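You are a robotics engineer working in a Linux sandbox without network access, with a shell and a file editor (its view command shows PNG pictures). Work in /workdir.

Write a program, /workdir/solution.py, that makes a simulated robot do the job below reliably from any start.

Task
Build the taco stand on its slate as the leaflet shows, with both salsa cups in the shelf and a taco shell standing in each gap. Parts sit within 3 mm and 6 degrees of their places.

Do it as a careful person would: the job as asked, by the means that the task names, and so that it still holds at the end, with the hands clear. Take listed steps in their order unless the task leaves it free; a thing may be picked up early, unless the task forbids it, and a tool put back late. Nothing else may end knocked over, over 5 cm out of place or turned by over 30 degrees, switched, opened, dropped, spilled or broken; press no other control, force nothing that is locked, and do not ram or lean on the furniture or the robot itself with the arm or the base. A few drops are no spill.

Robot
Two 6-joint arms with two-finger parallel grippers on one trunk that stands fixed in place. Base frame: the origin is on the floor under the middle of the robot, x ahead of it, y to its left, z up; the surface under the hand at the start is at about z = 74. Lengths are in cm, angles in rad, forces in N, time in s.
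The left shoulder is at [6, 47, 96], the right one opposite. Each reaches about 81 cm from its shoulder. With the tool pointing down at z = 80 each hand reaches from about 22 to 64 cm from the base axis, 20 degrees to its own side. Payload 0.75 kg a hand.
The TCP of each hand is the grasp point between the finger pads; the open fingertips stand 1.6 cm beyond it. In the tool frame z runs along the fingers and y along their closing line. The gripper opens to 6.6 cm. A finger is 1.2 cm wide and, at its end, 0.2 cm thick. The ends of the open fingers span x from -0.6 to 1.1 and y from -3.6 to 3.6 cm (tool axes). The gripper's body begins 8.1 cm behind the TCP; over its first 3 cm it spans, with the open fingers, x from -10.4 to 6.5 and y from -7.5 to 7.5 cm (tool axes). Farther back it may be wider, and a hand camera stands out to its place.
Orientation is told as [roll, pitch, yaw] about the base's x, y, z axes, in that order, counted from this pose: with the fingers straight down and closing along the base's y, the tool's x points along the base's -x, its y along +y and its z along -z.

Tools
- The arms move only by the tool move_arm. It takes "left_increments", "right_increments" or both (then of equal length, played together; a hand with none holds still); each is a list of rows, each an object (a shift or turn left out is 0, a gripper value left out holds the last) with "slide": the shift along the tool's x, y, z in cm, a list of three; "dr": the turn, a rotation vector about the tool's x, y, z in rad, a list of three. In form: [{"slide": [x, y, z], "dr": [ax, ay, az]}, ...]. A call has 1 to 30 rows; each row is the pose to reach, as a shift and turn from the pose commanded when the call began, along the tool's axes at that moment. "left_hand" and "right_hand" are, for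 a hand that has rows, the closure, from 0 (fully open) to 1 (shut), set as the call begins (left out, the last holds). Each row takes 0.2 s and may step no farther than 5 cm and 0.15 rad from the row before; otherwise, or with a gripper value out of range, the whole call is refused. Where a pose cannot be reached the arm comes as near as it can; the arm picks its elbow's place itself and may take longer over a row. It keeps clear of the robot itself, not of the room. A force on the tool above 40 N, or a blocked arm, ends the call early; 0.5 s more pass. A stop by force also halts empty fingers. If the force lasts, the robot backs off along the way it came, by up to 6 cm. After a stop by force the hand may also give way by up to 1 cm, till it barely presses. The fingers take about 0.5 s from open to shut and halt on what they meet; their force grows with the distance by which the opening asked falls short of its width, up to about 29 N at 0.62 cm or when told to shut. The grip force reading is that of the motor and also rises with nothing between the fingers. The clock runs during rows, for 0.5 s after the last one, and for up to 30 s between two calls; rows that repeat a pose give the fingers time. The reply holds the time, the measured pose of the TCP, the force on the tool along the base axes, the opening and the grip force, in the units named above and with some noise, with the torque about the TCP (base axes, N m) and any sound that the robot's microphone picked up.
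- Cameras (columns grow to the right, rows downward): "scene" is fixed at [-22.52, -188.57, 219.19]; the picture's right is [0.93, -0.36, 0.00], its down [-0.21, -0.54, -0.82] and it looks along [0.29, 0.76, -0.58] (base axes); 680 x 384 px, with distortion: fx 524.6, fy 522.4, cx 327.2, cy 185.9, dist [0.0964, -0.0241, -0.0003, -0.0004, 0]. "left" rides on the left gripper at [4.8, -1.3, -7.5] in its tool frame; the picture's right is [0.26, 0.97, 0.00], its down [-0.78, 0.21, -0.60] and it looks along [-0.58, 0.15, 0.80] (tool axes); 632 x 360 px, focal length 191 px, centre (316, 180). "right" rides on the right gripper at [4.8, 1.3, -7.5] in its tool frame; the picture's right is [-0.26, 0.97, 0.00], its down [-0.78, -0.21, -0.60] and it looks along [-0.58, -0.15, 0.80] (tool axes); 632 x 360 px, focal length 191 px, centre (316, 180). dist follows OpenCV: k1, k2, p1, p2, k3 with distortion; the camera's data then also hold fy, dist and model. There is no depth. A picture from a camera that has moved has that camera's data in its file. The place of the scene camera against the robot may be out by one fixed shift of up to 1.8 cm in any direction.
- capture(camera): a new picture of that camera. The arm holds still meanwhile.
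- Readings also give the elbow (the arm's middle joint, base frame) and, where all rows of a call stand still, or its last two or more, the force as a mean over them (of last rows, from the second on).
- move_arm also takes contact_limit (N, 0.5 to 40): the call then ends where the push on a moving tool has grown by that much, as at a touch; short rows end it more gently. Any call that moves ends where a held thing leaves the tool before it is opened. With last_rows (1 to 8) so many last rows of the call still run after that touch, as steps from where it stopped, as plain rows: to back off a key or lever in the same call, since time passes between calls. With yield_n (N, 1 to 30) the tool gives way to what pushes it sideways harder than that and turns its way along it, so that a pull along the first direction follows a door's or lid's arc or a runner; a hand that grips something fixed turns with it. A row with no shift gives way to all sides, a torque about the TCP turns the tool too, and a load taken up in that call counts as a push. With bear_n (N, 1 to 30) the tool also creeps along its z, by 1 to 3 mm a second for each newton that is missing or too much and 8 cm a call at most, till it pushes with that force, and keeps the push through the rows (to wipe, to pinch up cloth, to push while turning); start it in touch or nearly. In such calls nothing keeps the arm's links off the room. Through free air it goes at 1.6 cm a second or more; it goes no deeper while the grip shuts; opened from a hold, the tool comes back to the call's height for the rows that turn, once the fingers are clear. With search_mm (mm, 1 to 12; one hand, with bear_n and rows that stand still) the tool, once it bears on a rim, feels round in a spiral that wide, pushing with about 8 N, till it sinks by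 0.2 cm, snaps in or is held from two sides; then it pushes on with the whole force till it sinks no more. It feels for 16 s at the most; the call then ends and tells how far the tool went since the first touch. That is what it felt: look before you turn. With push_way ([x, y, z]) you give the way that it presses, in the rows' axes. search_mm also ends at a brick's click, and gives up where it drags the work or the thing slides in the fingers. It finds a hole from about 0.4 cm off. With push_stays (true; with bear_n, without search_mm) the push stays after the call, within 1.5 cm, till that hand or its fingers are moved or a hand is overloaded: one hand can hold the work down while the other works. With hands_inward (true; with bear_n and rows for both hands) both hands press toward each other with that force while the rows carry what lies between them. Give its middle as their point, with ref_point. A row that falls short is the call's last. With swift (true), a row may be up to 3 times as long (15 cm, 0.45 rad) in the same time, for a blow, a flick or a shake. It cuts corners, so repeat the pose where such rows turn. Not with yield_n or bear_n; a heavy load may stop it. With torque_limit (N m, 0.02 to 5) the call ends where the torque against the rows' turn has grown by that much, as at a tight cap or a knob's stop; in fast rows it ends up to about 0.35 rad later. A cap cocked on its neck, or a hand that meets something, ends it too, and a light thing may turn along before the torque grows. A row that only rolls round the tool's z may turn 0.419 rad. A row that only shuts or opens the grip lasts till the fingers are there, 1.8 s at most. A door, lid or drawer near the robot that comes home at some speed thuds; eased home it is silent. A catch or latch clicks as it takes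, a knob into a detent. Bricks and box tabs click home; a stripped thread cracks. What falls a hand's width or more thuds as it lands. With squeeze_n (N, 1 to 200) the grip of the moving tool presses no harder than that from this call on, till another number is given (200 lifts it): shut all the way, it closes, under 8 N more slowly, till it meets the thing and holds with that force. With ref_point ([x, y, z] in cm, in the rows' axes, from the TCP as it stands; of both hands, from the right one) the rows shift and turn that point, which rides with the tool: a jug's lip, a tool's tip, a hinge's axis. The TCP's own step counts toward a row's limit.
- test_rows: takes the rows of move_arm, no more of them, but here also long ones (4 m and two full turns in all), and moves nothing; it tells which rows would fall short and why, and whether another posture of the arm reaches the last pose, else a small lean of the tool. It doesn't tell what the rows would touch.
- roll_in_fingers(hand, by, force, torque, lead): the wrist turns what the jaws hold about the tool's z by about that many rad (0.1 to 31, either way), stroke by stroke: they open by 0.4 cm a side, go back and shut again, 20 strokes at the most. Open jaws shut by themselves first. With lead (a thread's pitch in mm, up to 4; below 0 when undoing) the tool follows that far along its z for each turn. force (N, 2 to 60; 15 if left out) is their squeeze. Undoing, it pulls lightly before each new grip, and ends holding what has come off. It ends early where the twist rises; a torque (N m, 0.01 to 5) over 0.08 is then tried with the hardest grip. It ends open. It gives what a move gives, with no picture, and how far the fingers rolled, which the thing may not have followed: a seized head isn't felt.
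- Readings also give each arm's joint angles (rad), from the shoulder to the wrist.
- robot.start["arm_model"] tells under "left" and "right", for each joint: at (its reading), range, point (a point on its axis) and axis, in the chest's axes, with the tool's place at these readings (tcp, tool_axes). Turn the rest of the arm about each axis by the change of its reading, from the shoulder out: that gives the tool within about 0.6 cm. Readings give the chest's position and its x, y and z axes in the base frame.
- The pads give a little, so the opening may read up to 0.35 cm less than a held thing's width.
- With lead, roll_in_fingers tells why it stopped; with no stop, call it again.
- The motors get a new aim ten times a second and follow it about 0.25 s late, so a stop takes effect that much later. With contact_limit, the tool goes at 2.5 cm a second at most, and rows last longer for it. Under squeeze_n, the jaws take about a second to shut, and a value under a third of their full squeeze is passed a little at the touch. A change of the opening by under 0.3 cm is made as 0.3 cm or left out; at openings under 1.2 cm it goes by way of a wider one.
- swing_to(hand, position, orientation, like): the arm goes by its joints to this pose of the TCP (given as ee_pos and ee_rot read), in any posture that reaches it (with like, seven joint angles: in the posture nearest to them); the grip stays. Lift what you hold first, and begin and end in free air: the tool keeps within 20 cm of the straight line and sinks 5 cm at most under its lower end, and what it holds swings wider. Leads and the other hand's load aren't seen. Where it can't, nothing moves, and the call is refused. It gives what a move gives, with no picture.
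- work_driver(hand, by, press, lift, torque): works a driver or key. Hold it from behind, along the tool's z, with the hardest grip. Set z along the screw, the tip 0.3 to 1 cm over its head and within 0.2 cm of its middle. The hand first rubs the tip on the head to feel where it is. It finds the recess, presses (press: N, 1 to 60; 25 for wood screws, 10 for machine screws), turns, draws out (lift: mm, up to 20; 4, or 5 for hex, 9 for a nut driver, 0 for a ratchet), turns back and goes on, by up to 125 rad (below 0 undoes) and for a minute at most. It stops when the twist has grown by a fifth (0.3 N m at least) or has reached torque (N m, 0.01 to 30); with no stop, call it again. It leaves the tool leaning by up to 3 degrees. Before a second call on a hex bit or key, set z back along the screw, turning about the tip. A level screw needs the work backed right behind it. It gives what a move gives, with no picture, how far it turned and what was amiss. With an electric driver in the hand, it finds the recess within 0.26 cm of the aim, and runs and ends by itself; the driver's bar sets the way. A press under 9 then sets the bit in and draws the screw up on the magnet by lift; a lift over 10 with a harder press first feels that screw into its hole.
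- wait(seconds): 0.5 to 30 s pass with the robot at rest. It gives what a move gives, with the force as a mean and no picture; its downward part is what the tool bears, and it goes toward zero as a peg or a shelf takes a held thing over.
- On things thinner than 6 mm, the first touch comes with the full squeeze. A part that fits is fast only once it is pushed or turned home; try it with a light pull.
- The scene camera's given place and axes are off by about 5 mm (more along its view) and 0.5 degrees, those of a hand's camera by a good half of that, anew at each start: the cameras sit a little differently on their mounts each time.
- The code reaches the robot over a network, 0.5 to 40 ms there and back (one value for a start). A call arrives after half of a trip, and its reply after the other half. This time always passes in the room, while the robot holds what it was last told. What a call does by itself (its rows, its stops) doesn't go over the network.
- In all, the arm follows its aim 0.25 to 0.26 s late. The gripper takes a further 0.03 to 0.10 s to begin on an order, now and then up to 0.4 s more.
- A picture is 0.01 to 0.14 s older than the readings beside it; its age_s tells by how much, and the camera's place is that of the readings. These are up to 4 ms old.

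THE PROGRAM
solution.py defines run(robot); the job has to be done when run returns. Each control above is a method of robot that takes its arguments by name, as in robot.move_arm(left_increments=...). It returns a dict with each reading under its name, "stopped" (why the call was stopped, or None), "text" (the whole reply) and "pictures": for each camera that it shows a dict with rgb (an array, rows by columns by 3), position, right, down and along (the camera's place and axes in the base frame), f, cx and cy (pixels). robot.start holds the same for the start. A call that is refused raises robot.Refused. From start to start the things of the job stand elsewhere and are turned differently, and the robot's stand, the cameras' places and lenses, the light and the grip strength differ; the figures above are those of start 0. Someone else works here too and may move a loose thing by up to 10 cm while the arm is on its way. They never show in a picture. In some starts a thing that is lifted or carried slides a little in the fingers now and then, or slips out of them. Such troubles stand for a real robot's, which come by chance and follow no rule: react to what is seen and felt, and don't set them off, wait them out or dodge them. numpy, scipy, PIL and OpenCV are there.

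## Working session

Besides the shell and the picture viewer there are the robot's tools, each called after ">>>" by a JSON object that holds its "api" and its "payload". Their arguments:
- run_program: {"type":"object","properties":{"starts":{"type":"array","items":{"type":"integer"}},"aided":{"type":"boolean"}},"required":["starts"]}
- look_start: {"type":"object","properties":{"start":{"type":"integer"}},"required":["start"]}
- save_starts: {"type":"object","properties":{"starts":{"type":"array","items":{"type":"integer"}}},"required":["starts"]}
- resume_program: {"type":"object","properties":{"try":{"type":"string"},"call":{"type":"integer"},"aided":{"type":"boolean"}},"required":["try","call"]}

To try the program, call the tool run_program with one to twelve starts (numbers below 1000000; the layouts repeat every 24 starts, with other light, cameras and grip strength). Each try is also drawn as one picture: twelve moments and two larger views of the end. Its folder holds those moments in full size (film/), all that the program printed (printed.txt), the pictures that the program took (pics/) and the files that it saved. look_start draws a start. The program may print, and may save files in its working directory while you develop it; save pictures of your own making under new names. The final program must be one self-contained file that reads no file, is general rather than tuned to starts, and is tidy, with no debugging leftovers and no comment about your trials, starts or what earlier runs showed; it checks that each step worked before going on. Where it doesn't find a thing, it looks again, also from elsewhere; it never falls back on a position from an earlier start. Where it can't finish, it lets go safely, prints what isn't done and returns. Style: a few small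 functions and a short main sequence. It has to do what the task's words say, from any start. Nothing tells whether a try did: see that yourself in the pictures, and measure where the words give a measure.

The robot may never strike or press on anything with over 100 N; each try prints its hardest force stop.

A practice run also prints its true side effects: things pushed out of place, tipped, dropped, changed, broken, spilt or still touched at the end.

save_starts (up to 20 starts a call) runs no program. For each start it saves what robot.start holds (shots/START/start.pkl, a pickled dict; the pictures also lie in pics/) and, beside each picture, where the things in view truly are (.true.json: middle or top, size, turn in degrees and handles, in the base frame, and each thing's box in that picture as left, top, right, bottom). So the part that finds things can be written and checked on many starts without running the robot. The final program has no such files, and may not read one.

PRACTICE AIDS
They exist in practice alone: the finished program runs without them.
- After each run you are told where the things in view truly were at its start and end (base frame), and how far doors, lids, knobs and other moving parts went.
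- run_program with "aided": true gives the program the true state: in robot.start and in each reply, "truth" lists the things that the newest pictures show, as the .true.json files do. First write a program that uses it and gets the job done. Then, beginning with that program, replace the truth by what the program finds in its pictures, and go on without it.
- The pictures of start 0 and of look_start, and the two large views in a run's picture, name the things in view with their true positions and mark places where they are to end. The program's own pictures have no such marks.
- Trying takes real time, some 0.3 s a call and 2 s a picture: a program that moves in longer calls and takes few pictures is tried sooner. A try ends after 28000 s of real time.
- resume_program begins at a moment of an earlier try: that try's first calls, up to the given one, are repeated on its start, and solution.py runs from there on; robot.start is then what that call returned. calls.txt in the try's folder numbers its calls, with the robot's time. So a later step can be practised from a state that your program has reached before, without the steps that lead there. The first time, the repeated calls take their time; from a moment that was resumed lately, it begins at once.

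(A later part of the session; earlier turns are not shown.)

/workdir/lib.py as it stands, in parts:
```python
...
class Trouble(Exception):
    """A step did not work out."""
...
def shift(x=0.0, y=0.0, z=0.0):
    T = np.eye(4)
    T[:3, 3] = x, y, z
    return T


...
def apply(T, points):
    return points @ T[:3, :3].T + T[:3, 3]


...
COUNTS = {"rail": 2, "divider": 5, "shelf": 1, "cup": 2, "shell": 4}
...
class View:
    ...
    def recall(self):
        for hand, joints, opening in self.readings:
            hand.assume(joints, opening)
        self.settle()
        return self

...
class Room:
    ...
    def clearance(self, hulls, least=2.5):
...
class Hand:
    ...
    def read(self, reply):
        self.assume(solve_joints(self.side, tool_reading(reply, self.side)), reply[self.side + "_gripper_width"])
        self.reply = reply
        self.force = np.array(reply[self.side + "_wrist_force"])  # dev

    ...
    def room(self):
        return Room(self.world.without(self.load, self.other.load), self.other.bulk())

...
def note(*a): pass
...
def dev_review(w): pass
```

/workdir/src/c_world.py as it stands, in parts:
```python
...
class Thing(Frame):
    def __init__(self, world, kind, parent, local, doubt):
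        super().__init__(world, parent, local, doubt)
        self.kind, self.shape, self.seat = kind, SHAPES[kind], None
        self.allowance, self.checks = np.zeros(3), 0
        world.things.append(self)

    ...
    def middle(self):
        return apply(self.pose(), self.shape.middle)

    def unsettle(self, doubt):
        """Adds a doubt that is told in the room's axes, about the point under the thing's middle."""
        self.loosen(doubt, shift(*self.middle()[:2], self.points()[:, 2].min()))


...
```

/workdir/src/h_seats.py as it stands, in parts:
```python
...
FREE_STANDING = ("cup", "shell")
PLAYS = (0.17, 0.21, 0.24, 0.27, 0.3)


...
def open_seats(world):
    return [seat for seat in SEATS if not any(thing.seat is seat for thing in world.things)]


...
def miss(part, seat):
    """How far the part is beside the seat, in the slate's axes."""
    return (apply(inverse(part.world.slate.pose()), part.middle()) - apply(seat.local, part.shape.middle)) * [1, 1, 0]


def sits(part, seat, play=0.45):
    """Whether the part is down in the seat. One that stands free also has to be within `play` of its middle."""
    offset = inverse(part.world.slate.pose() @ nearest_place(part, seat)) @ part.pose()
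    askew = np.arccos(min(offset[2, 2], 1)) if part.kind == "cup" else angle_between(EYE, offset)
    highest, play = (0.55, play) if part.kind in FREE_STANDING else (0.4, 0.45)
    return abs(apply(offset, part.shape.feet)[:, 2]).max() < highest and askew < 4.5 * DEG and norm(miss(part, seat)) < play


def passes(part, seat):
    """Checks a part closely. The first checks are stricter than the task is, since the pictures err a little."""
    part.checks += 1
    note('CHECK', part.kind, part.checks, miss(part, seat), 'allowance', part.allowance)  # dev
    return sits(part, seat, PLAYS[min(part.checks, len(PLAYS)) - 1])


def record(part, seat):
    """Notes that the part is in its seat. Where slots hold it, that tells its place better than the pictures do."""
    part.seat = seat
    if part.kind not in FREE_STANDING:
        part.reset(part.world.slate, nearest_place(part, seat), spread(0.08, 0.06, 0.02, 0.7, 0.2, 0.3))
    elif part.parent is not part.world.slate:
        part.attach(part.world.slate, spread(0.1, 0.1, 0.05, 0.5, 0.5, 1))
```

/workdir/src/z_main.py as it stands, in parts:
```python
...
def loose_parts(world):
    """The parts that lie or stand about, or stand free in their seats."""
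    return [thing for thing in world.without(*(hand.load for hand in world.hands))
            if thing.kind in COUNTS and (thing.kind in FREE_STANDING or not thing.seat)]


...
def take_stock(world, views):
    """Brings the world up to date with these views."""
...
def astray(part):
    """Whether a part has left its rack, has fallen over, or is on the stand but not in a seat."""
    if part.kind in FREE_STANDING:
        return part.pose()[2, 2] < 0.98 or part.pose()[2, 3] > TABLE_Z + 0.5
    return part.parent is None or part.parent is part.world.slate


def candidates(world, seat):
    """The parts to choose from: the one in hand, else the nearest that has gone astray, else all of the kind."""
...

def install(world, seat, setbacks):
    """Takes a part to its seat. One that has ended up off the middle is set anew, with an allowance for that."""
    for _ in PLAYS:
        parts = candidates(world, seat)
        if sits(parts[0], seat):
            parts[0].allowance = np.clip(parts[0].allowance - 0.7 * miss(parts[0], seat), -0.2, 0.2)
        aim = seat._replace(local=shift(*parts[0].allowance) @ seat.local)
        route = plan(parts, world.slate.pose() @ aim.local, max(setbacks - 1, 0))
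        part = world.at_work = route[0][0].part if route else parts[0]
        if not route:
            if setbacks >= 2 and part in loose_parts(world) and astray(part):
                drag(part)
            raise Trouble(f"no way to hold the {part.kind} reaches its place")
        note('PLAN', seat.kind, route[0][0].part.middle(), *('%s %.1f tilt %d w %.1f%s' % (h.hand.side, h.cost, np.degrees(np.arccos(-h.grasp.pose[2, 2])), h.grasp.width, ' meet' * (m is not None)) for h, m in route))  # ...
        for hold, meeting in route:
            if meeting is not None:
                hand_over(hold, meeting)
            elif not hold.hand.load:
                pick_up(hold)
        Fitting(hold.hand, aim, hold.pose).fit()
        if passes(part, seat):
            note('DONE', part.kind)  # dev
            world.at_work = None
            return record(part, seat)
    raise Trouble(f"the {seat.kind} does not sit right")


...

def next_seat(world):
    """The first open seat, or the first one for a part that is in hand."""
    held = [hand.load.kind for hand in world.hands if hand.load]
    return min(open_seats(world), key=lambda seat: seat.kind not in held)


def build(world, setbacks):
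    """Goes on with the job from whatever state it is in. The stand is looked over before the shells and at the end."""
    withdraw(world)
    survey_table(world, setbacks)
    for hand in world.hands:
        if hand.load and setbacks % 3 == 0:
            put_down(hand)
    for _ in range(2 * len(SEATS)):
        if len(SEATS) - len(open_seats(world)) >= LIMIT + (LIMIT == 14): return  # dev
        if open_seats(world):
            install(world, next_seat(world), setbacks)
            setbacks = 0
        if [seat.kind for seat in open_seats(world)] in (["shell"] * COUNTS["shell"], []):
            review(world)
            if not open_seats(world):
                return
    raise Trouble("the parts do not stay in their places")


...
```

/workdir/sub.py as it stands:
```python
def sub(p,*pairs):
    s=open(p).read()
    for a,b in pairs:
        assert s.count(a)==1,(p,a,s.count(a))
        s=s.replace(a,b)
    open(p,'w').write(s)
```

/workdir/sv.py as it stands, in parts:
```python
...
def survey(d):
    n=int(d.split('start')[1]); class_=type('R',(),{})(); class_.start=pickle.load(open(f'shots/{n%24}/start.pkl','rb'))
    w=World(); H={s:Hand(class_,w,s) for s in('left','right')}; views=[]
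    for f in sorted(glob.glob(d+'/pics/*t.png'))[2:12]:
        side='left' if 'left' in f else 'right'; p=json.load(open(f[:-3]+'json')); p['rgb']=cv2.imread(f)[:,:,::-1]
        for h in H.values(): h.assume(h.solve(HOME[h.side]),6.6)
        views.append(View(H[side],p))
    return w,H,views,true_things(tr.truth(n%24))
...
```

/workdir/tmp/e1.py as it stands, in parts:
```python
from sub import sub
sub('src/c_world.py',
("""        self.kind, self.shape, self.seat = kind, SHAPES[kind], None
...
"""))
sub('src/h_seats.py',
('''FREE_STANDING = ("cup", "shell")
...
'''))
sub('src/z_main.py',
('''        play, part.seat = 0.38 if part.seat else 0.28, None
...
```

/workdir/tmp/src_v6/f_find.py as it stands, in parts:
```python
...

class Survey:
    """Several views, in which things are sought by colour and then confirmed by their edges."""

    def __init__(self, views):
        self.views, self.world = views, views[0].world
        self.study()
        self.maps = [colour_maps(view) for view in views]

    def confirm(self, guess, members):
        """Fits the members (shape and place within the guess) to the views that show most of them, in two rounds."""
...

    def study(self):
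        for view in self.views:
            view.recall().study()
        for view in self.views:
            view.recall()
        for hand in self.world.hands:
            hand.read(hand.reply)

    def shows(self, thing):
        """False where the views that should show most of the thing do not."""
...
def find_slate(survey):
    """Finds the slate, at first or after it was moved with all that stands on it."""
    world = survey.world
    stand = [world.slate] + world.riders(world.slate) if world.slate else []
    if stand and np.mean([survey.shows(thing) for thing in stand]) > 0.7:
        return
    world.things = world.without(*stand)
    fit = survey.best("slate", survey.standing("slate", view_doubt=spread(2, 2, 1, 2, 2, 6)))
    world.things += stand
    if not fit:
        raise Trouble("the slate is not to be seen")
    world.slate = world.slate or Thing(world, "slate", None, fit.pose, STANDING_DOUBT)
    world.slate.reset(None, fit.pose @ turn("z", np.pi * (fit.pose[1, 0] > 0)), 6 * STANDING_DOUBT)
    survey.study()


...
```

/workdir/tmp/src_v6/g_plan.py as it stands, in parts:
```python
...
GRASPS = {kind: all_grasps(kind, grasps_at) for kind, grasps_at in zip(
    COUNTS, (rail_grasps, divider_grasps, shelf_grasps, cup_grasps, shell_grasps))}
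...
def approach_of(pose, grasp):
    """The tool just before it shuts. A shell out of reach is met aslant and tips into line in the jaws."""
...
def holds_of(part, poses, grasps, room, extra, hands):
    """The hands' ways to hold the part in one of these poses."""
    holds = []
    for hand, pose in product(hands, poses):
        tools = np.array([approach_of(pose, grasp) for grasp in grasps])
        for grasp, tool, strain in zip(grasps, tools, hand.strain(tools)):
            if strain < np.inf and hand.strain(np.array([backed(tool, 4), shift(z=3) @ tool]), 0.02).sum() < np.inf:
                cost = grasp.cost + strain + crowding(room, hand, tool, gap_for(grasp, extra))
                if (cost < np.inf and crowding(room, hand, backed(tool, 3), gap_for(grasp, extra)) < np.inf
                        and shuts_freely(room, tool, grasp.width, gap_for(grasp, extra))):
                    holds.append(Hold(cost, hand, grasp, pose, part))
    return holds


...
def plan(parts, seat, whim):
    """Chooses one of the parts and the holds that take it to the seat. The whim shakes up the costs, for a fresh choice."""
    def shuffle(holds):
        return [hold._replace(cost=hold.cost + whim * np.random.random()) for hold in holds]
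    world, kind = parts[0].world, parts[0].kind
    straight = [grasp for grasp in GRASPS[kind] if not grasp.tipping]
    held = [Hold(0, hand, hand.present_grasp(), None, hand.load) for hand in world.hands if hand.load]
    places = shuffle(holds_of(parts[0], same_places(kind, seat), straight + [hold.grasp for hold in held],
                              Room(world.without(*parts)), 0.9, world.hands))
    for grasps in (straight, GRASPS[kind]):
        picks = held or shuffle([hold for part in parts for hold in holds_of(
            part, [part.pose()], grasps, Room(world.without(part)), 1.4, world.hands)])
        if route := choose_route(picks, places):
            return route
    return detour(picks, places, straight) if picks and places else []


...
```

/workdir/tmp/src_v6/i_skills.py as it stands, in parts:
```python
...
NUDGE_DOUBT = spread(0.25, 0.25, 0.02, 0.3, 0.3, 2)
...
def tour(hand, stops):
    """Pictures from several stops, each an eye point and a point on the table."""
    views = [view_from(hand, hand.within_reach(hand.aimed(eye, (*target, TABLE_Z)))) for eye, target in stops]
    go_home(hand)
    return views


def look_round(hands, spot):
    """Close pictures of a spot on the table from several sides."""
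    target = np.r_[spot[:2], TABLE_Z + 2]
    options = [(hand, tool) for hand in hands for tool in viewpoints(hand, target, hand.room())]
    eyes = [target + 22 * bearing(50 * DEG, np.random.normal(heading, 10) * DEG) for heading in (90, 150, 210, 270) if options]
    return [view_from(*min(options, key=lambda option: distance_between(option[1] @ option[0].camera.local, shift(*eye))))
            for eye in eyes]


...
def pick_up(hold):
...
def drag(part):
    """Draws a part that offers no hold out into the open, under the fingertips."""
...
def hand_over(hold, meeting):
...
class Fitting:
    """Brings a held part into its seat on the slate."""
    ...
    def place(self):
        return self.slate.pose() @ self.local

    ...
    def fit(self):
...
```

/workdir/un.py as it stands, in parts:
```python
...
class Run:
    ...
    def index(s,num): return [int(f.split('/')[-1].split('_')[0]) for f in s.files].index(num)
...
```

View /workdir/tmp/ov.png

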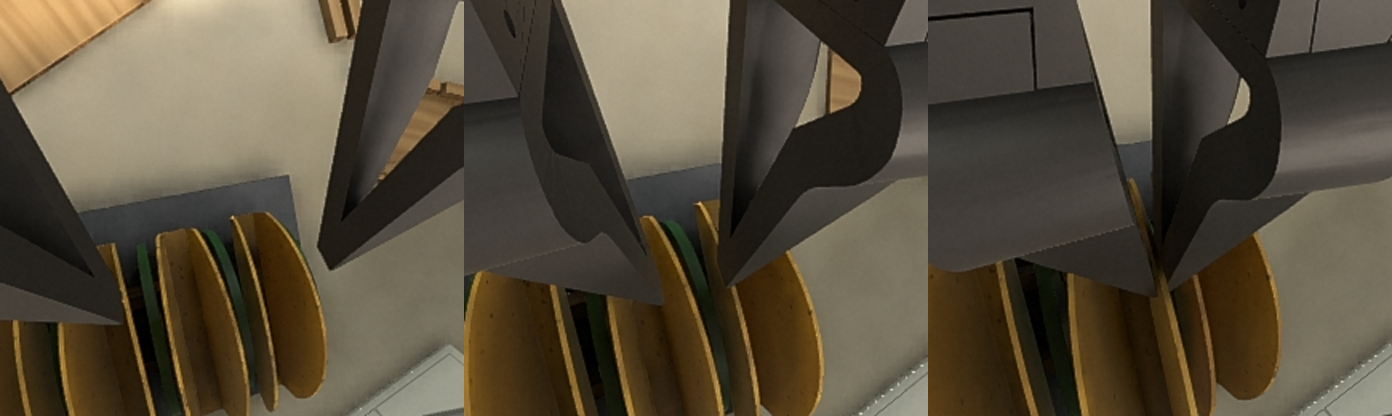

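```bash
cd /workdir; export OMP_NUM_THREADS=1; grep -h "CHECK cup" runs/025_start{164,94,131}/notes.txt | cut -c1-80; python fin.py runs/025_* | cut -c1-170 | head -8; cat > tmp/e2.py <<'EOF'
from sub import sub
sub('src/c_world.py',("""        self.allowance, self.checks = np.zeros(3), 0
""",""))
s=open('src/h_seats.py').read(); a=s.index('def passes('); b=s.index('def record(')
open('src/h_seats.py','w').write(s[:a]+s[b:])
sub('src/h_seats.py',("PLAYS = (0.17, 0.21, 0.24, 0.27, 0.3)\n","TOLERANCE = 0.3\n"))
sub('src/g_plan.py',
('''    """The hands' ways to hold the part in one of these poses."""
    holds = []
    for hand, pose in product(hands, poses):
        tools = np.array([approach_of(pose, grasp) for grasp in grasps])
        for grasp, tool, strain in zip(grasps, tools, hand.strain(tools)):
''','''    """The hands' ways to hold the part in one of these poses. It is never tipped where it is hemmed in."""
    holds = []
    for hand, pose in product(hands, poses):
        hemmed_in = room.clearance([(part.shape.hull, shift(z=2) @ pose)]) < 1.5
        usable = [grasp for grasp in grasps if not (grasp.tipping and hemmed_in)]
        tools = np.array([approach_of(pose, grasp) for grasp in usable])
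        for grasp, tool, strain in zip(usable, tools, hand.strain(tools)):
'''),
('''    for grasps in (straight, GRASPS[kind]):
''','''    for grasps in (straight, GRASPS[kind] + [grasp._replace(cost=grasp.cost + 2, leeway=min(grasp.leeway, 0.9)) for grasp in straight]):
'''))
sub('src/f_find.py',
('''class Survey:
''','''def study(views):
    """Matches the known things to pictures that were taken one after another."""
    for view in views:
        view.recall().study()
    for view in views:
        view.recall()
    for hand in views[0].world.hands:
        hand.read(hand.reply)


class Survey:
'''),
('''        self.study()
        self.maps''','''        study(views)
        self.maps'''),
('''    def study(self):
        for view in self.views:
            view.recall().study()
        for view in self.views:
            view.recall()
        for hand in self.world.hands:
            hand.read(hand.reply)

''',''))
s=open('src/f_find.py').read().replace('survey.study()','study(survey.views)'); open('src/f_find.py','w').write(s)
sub('src/i_skills.py',
('''def look_round(hands, spot):''','''def round_the_stand(world):
    """Close pictures of the stand from four sides."""
    slate = world.slate.pose()
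    return [view for hand, way in zip(world.hands, (-1, 1)) for view in tour(hand, [
        (apply(slate, np.array([way * x, y, 26])), apply(slate, np.array([way * aim, 0, 0]))[:2]) for x, y, aim in ((4, -14, 3), (20, -10, 7))])]


def look_round(hands, spot):'''))
s=open('src/z_main.py').read()
a=s.index('def install('); b=s.index('def next_seat(')
s=s[:a]+'''def fetch(world, seat, setbacks):
    """Brings a part into the hand that can set it in the seat, and gives that hold."""
    parts = candidates(world, seat)
    route = plan(parts, world.slate.pose() @ seat.local, max(setbacks - 1, 0))
    part = world.at_work = route[0][0].part if route else parts[0]
    if not route:
        if setbacks >= 2 and part in loose_parts(world) and astray(part) and not sits(part, seat):
            drag(part)
        raise Trouble(f"no way to hold the {part.kind} reaches its place")
    note('PLAN', seat.kind, route[0][0].part.middle(), *('%s %.1f tilt %d w %.1f%s' % (h.hand.side, h.cost, np.degrees(np.arccos(-h.grasp.pose[2, 2])), h.grasp.width, ' meet' * (m is not None)) for h, m in route))  # dev
    for hold, meeting in route:
        if meeting is not None:
            hand_over(hold, meeting)
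        elif not hold.hand.load:
            pick_up(hold)
    return hold


def install(world, seat, setbacks):
    """Takes a part to its seat. One that ends up off the middle is set anew, with an allowance for that."""
    allowance = np.zeros(3)
    for play in TOLERANCE * np.array([0.6, 0.75, 0.9]):
        if sits(part := candidates(world, seat)[0], seat):
            allowance = np.clip(allowance - 0.7 * miss(part, seat), -0.2, 0.2)
        aim = seat._replace(local=shift(*allowance) @ seat.local)
        hold = fetch(world, aim, setbacks)
        part = hold.hand.load
        Fitting(hold.hand, aim, hold.pose).fit()
        if part.kind in FREE_STANDING:
            note('BEFORE', part.kind, miss(part, seat))  # dev
            part.unsettle(NUDGE_DOUBT)
            study(round_the_stand(world))
            note('CHECK', part.kind, miss(part, seat), 'allowance', allowance)  # dev
        if sits(part, seat, play):
            note('DONE', part.kind)  # dev
            world.at_work = None
            return record(part, seat)
    raise Trouble(f"the {seat.kind} does not sit right")


def review(world):
    """Looks the finished stand over, and tells whether every part is still in its place."""
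    take_stock(world, round_the_stand(world))
    dev_review(world)  # dev
    for part in loose_parts(world):
        if part.seat and not sits(part, part.seat, TOLERANCE):
            part.seat = None
    return not open_seats(world)


'''+s[b:]
open('src/z_main.py','w').write(s)
sub('src/z_main.py',(''' The stand is looked over before the shells and at the end."""''','''"""'''),
('''        if open_seats(world):
            install(world, next_seat(world), setbacks)
            setbacks = 0
        if [seat.kind for seat in open_seats(world)] in (["shell"] * COUNTS["shell"], []):
            review(world)
            if not open_seats(world):
                return
''','''        if not open_seats(world) and review(world):
            return
        install(world, next_seat(world), setbacks)
        setbacks = 0
'''))
EOF
python tmp/e2.py; ./dev.sh; python fake.py | tail -1; cat t17.py t9.py
```

```text
[371 636s] CHECK cup 1 [0.06 -0.09 0. ] allowance [0. 0. 0.]
[409 695s] CHECK cup 1 [-0.1 -0.01 0. ] allowance [0. 0. 0.]
[422 722s] CHECK cup 2 [-0.13 -0. 0. ] allowance [0. 0. 0.]
[422 722s] CHECK cup 2 [0.04 -0.11 0. ] allowance [0. 0. 0.]
[601 1022s] CHECK cup 3 [-0.13 -0.01 0. ] allowance [0. 0. 0.]
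[601 1022s] CHECK cup 3 [0.05 -0.13 0. ] allowance [0. 0. 0.]
[419 730s] CHECK cup 1 [0.14 -0.08 0. ] allowance [0. 0. 0.]
[461 793s] CHECK cup 1 [0.04 0.04 0. ] allowance [0. 0. 0.]
[474 821s] CHECK cup 2 [0.01 0.07 0. ] allowance [0. 0. 0.]
[474 821s] CHECK cup 2 [0.14 -0.07 0. ] allowance [0. 0. 0.]
[716 1206s] CHECK cup 3 [0.06 0.06 0. ] allowance [0. 0. 0.]
[716 1206s] CHECK cup 3 [0.19 -0.06 0. ] allowance [0. 0. 0.]
[370 641s] CHECK cup 1 [0.04 -0.05 -0. ] allowance [0. 0. 0.]
[409 702s] CHECK cup 1 [-0. 0.2 0. ] allowance [0. 0. 0.]
[449 772s] CHECK cup 2 [0.06 -0.11 0. ] allowance [0. -0.14 0. ]
[462 800s] CHECK cup 2 [0.04 -0.04 0. ] allowance [0. 0. 0.]
[462 800s] CHECK cup 3 [0.07 -0.09 0. ] allowance [0. -0.14 0. ]
[655 1131s] CHECK cup 3 [0.06 -0.03 0. ] allowance [0. 0. 0.]
[655 1131s] CHECK cup 4 [0.06 -0.07 0. ] allowance [0. -0.14 0. ]
tart121 x [  1  -1  -1  -1   0   0   1   1   7  -4  -1 -11 -10 -10] y [ 0  0  1 -1  7  5  3 -2 -4  0  0 -1 -3 -5] max 0.11
tart131 x [ -2  -8   0   0   0   0 -10   0   5   5  10   0  10   0] y [ 0  0  9  3  7  1  5 -1 -3 -9 11  5  9  3] max 0.15
tart154 x [ 0  0 -1 -1 -1  0  0  1  6 -3  9  9 10 11] y [  0   0  -1  -2  -3  -5  -6   0  -2  12  -2 -13  -4   4] max 0.16
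tart159 x [  5   5   0   0   0   0   0  10   9   1   0   0  10 -10] y [ 0  0  3 13 12 12 12  3 11  5  8  8 -3  7] max 0.14
tart164 x [-5 -5  0  0  0  0  0  0  8 -7 10  0  0  0] y [  0   0   0   1   2   2   3  -5 -16  -3 -15  -4  -3  -2] max 0.18
tart166 x [-11  -9  -3   3  -3  -9  -4   0   7  -6  11  16  -2   4] y [  1  -3   1  -4  -1   3  -3   0  -6   6  -5 -10   2  -4] max 0.19
start94 x [-1  1 -3  3 -3  2 -4  2 17  6  1 14  8  4] y [  2  -2  -2  -6  -2  -6  -1  -7 -11   1  -9  -2   3  -3] max 0.21
start95 x [ -8 -11  -3 -12  -9  -8 -14  -3 -13 -10  -8 -58  -6 -12] y [ -6   2   0   2  -3   1  -7   3   3 -10   1   4  10   2] max 0.58
calls 239 wall 23 sim 356 done 0
"""planner on pickled worlds"""
from rp import *
import lib
def load(name):
    things,start,TT=pickle.load(open('tmp/w_%s.pkl'%name,'rb')); r=type('R',(),{})(); r.start=start; w=World(); H=[Hand(r,w,s) for s in('left','right')]
    for h in H: h.assume(h.solve(h.home),6.6)
    for k,T,seat in things:
        t=Thing(w,k,None,T,np.zeros((6,6))); t.seat=None if seat is None else SEATS[seat]
        if k=='slate': w.slate=t
    return w
def desc(h):
    T=(EYE if h.pose is None else h.pose)@h.grasp.pose; return '%s%.0f w%.1f/%.1f'%(h.hand.side[0],np.degrees(np.arccos(-T[2,2])),h.grasp.width,h.cost)
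if __name__=='__main__':
    for name in sys.argv[1:]:
        w=load(name); seat=open_seats(w)[0]
        for part in w.all(seat.kind):
            if part.seat or (part.pose()[2,2]>.995 and len(candidates(w,seat.kind))>1): continue
            picks=holds_of(part,[part.pose()],GRASPS[part.kind],Room(w.without(part)),1.4,w.hands); t0=time.time()
            print(name,part.kind,part.middle(),part.pose()[:3,2],len(picks),'picks',[desc(h) for h in sorted(picks,key=lambda h:h.cost)[:4]])
            try: print('   route',[desc(h) for h,m in plan([part],w.slate.pose()@seat.local,0)],'%.0fs'%(time.time()-t0))
            except Trouble as e: print('   ',e,'%.0fs'%(time.time()-t0))
# offline planning on true layouts
from sv import *
import time,sys
def scene(n):
    r=type('R',(),{})(); r.start=pickle.load(open(f'shots/{n}/start.pkl','rb')); w=World(); H=[Hand(r,w,s) for s in('left','right')]
    for h in H: h.assume(h.solve(h.home),6.6)
    TT=true_things(tr.truth(n)); Z=np.zeros((6,6)); T=[T for k,T in TT if k=='slate'][0]
    slate=w.slate=Thing(w,'slate',None,T@turn('z',np.pi*(T[1,0]>0)),Z)
    for rack,(kind,places) in STOCK.items():
        Ts=[T for k,T in TT if k==kind]; C=Ts[0].copy(); C[:3,3]=np.mean([T[:3,3] for T in Ts],0); C[2,3]=74
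        r=Thing(w,rack,None,C,Z)
        for p in places: Thing(w,kind,r,p,Z)
    for k,T in TT:
        if k in('cup','shell'): Thing(w,k,None,T,Z)
    return w,H,slate
def desc(h):
    T=(EYE if h.pose is None else h.pose)@h.grasp.pose; return '%s%.0f%s%s'%(h.hand.side[0],np.degrees(np.arccos(-T[2,2])),'/%.1f'%h.cost if h.cost>2 else '','t%.2f'%h.grasp.tipping if h.grasp.tipping else '')
if __name__=='__main__':
  for n in eval(sys.argv[1]):
    w,H,slate=scene(n); t0=time.time(); out=[]
    for kind,local in SEATS:
        seat=slate.pose()@local; loose=[t for t in w.all(kind) if t.parent is not slate]
        if not loose: out.append('MISSING'); continue
        try:
            R=plan(loose,seat,0)
            if not R: raise Trouble
            a=R[0][0]; out.append(kind[:1]+':'+''.join(('>' if m is not None else '=' if k else '')+desc(h) for k,(h,m) in enumerate(R)))
            a.part.reset(slate,local,np.zeros((6,6)))
        except Trouble as e: out.append(kind+' FAIL'); loose[0].reset(slate,local,np.zeros((6,6)))
    print(n,'%.0fs'%(time.time()-t0),' '.join(out),flush=True)
```

```bash
cd /workdir && ls && wc -l src/* && cat src/z_main* && cat dev.sh final.sh
```

```text
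__pycache__
armlib.py
ba14.pkl
bias.py
build.sh
cams14.pkl
closev.py
cmds.py
cmp.py
cmp2.py
col.py
cupdata.py
cupfit.py
cupfit2.py
cupshow.py
deck.py
dev.sh
devlog.py
dims.py
drops.py
errm.py
exp1.py
exp2.py
fake.py
fd.py
fin.py
final.sh
fing.py
fing2.py
fit1.py
fit2.py
fo.py
inject.py
kin.py
lag.py
lib.py
logs.py
meas.py
mk.sh
mont.py
near.py
ov.py
pics
play.py
rel.py
rel2.py
rp.py
rpl.py
runs
rv.py
shots
show.py
solution.py
src
st.py
start0
sub.py
sv.py
t1.py
t10.py
t11.py
t12.py
t13.py
t14.py
t15.py
t16.py
t17.py
t18.py
t19.py
t2.py
t20.py
t3.py
t4.py
t5.py
t6.py
t7.py
t8.py
t9.py
tb.sh
tl.sh
tmp
tour.py
tour14.pkl
truth.py
un.py
vis0.py
wr.py
   202 src/a_geometry.py
   171 src/b_models.py
   120 src/c_world.py
   237 src/d_vision.py
   218 src/e_hand.py
   288 src/f_find.py
   220 src/g_plan.py
    49 src/h_seats.py
   317 src/i_skills.py
   179 src/z_main.py
  2001 total


# ---------------------------------------------------------------- the job

TOUR_OFFSETS = [(0, 0, 0), (3, -5, -2), (-3, 5, 1)]
PATIENCE = 8


def free_hands(world):
    return [hand for hand in world.hands if not hand.load]


def loose_parts(world):
    """The parts that lie or stand about, or stand free in their seats."""
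    return [thing for thing in world.without(*(hand.load for hand in world.hands))
            if thing.kind in COUNTS and (thing.kind in FREE_STANDING or not thing.seat)]


def withdraw(world):
    """Takes both hands home, wherever a step broke off. A part that is still held stays in the hand."""
    for hand in sorted(world.hands, key=lambda hand: hand.load is not None):
        hand.ease()
        if hand.load and not hand.spans(hand.grasp):
            world.forget(hand.load)
            hand.load = None
        back_off(hand)
    for hand in sorted(world.hands, key=lambda hand: (hand.load is not None, -distance_between(hand.tool.pose(), hand.home))):
        go_home(hand)


def take_stock(world, views):
    """Brings the world up to date with these views."""
    for part in loose_parts(world):
        part.unsettle(NUDGE_DOUBT)
    survey = Survey(views)
    find_slate(survey)
    if not world.all("leaflet"):
        find_leaflet(survey)
    for thing in loose_parts(world) + [rack for rack in world.things if rack.kind in STOCK]:
        if not survey.shows(thing) and not world.riders(thing):
            world.forget(thing)
    find_parts(survey)
    for part in loose_parts(world):
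        part.seat = None
        for seat in open_seats(world):
            if seat.kind == part.kind and sits(part, seat):
                record(part, seat)
    note('STOCK missing', missing(world), 'open', len(open_seats(world)), dev_check(world))  # dev


def survey_table(world, setbacks):
    """Looks closely where a part was lost, then all over the table, and again from other places while one is missing."""
    if world.at_work in world.without(*(hand.load for hand in world.hands)):
        world.forget(world.at_work)
    views = [view for kind in missing(world) if kind in world.last_known
             for view in look_round(free_hands(world), apply(world.last_known[kind], SHAPES[kind].middle))]
    for offset in np.roll(TOUR_OFFSETS, -setbacks, 0):
        for hand in free_hands(world):
            views += tour(hand, [(eye + offset, target) for eye, target in SURVEY[hand.side]])
        take_stock(world, views)
        if not missing(world):
            return


def astray(part):
    """Whether a part has left its rack, has fallen over, or is on the stand but not in a seat."""
    if part.kind in FREE_STANDING:
        return part.pose()[2, 2] < 0.98 or part.pose()[2, 3] > TABLE_Z + 0.5
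    return part.parent is None or part.parent is part.world.slate


def candidates(world, seat):
    """The parts to choose from: the one in hand, else the nearest that has gone astray, else all of the kind."""
    parts = sorted((part for part in world.all(seat.kind) if not part.seat), key=lambda part: norm(miss(part, seat)))
    strays = [part for part in parts if astray(part)][:1]
    if not parts:
        raise Trouble(f"a {seat.kind} is not to be found")
    return [hand.load for hand in world.hands if hand.load] or strays or parts


def fetch(world, seat, setbacks):
    """Brings a part into the hand that can set it in the seat, and gives that hold."""
    parts = candidates(world, seat)
    route = plan(parts, world.slate.pose() @ seat.local, max(setbacks - 1, 0))
    part = world.at_work = route[0][0].part if route else parts[0]
    if not route:
        if setbacks >= 2 and part in loose_parts(world) and astray(part) and not sits(part, seat):
            drag(part)
        raise Trouble(f"no way to hold the {part.kind} reaches its place")
    note('PLAN', seat.kind, route[0][0].part.middle(), *('%s %.1f tilt %d w %.1f%s' % (h.hand.side, h.cost, np.degrees(np.arccos(-h.grasp.pose[2, 2])), h.grasp.width, ' meet' * (m is not None)) for h, m in route))  # dev
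    for hold, meeting in route:
        if meeting is not None:
            hand_over(hold, meeting)
        elif not hold.hand.load:
            pick_up(hold)
    return hold


def install(world, seat, setbacks):
    """Takes a part to its seat. One that ends up off the middle is set anew, with an allowance for that."""
    allowance = np.zeros(3)
    for play in TOLERANCE * np.array([0.6, 0.75, 0.9]):
        if sits(part := candidates(world, seat)[0], seat):
            allowance = np.clip(allowance - 0.7 * miss(part, seat), -0.2, 0.2)
        aim = seat._replace(local=shift(*allowance) @ seat.local)
        hold = fetch(world, aim, setbacks)
        part = hold.hand.load
        Fitting(hold.hand, aim, hold.pose).fit()
        if part.kind in FREE_STANDING:
            note('BEFORE', part.kind, miss(part, seat))  # dev
            part.unsettle(NUDGE_DOUBT)
            study(round_the_stand(world))
            note('CHECK', part.kind, miss(part, seat), 'allowance', allowance)  # dev
        if sits(part, seat, play):
            note('DONE', part.kind)  # dev
            world.at_work = None
            return record(part, seat)
    raise Trouble(f"the {seat.kind} does not sit right")


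def review(world):
    """Looks the finished stand over, and tells whether every part is still in its place."""
    take_stock(world, round_the_stand(world))
    dev_review(world)  # dev
    for part in loose_parts(world):
        if part.seat and not sits(part, part.seat, TOLERANCE):
            part.seat = None
    return not open_seats(world)


def next_seat(world):
    """The first open seat, or the first one for a part that is in hand."""
    held = [hand.load.kind for hand in world.hands if hand.load]
    return min(open_seats(world), key=lambda seat: seat.kind not in held)


def build(world, setbacks):
    """Goes on with the job from whatever state it is in."""
    withdraw(world)
    survey_table(world, setbacks)
    for hand in world.hands:
        if hand.load and setbacks % 3 == 0:
            put_down(hand)
    for _ in range(2 * len(SEATS)):
        if len(SEATS) - len(open_seats(world)) >= LIMIT + (LIMIT == 14): return  # dev
        if not open_seats(world) and review(world):
            return
        install(world, next_seat(world), setbacks)
        setbacks = 0
    raise Trouble("the parts do not stay in their places")


def give_up(world):
    try:
        withdraw(world)
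        for hand in world.hands:
            if hand.load:
                put_down(hand)
                go_home(hand)
    except Trouble as trouble:
        print("Stopped where it is:", trouble)
    print("Not done:", ", ".join(seat.kind for seat in open_seats(world)) or "the last check")


def run(robot):
    world = World()
    for side in ("left", "right"):
        Hand(robot, world, side)
    setbacks, fewest_open = 0, len(SEATS)
    while setbacks <= PATIENCE:
        try:
            build(world, setbacks)
            return print("The taco stand is built.")
        except Trouble as trouble:
            print("Setback:", trouble)
            note('TROUBLE', trouble)  # dev
        setbacks = 1 if len(open_seats(world)) < fewest_open else setbacks + 1
        fewest_open = min(fewest_open, len(open_seats(world)))
    give_up(world)
#!/bin/bash
# development build
cd /workdir; cat src/[a-z]_*.py > lib.py; echo -e "\nLIMIT=14\ndef note(*a): pass\ndef dev_views(v): pass\ndef dev_true(f): return ''\ndef dev_check(w): return ''\ndef dev_review(w): pass" >> lib.py
cat src/[a-z]_*.py devlog.py $1 > solution.py; python -m py_compile solution.py
#!/bin/bash
# the final build: no development lines
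cd /workdir; cat src/[a-z]_*.py | grep -v '# dev$' > solution.py; python -m py_compile solution.py && grep -n "note(\|dev_\|VERBOSE\|LIMIT" solution.py; wc -l solution.py
```

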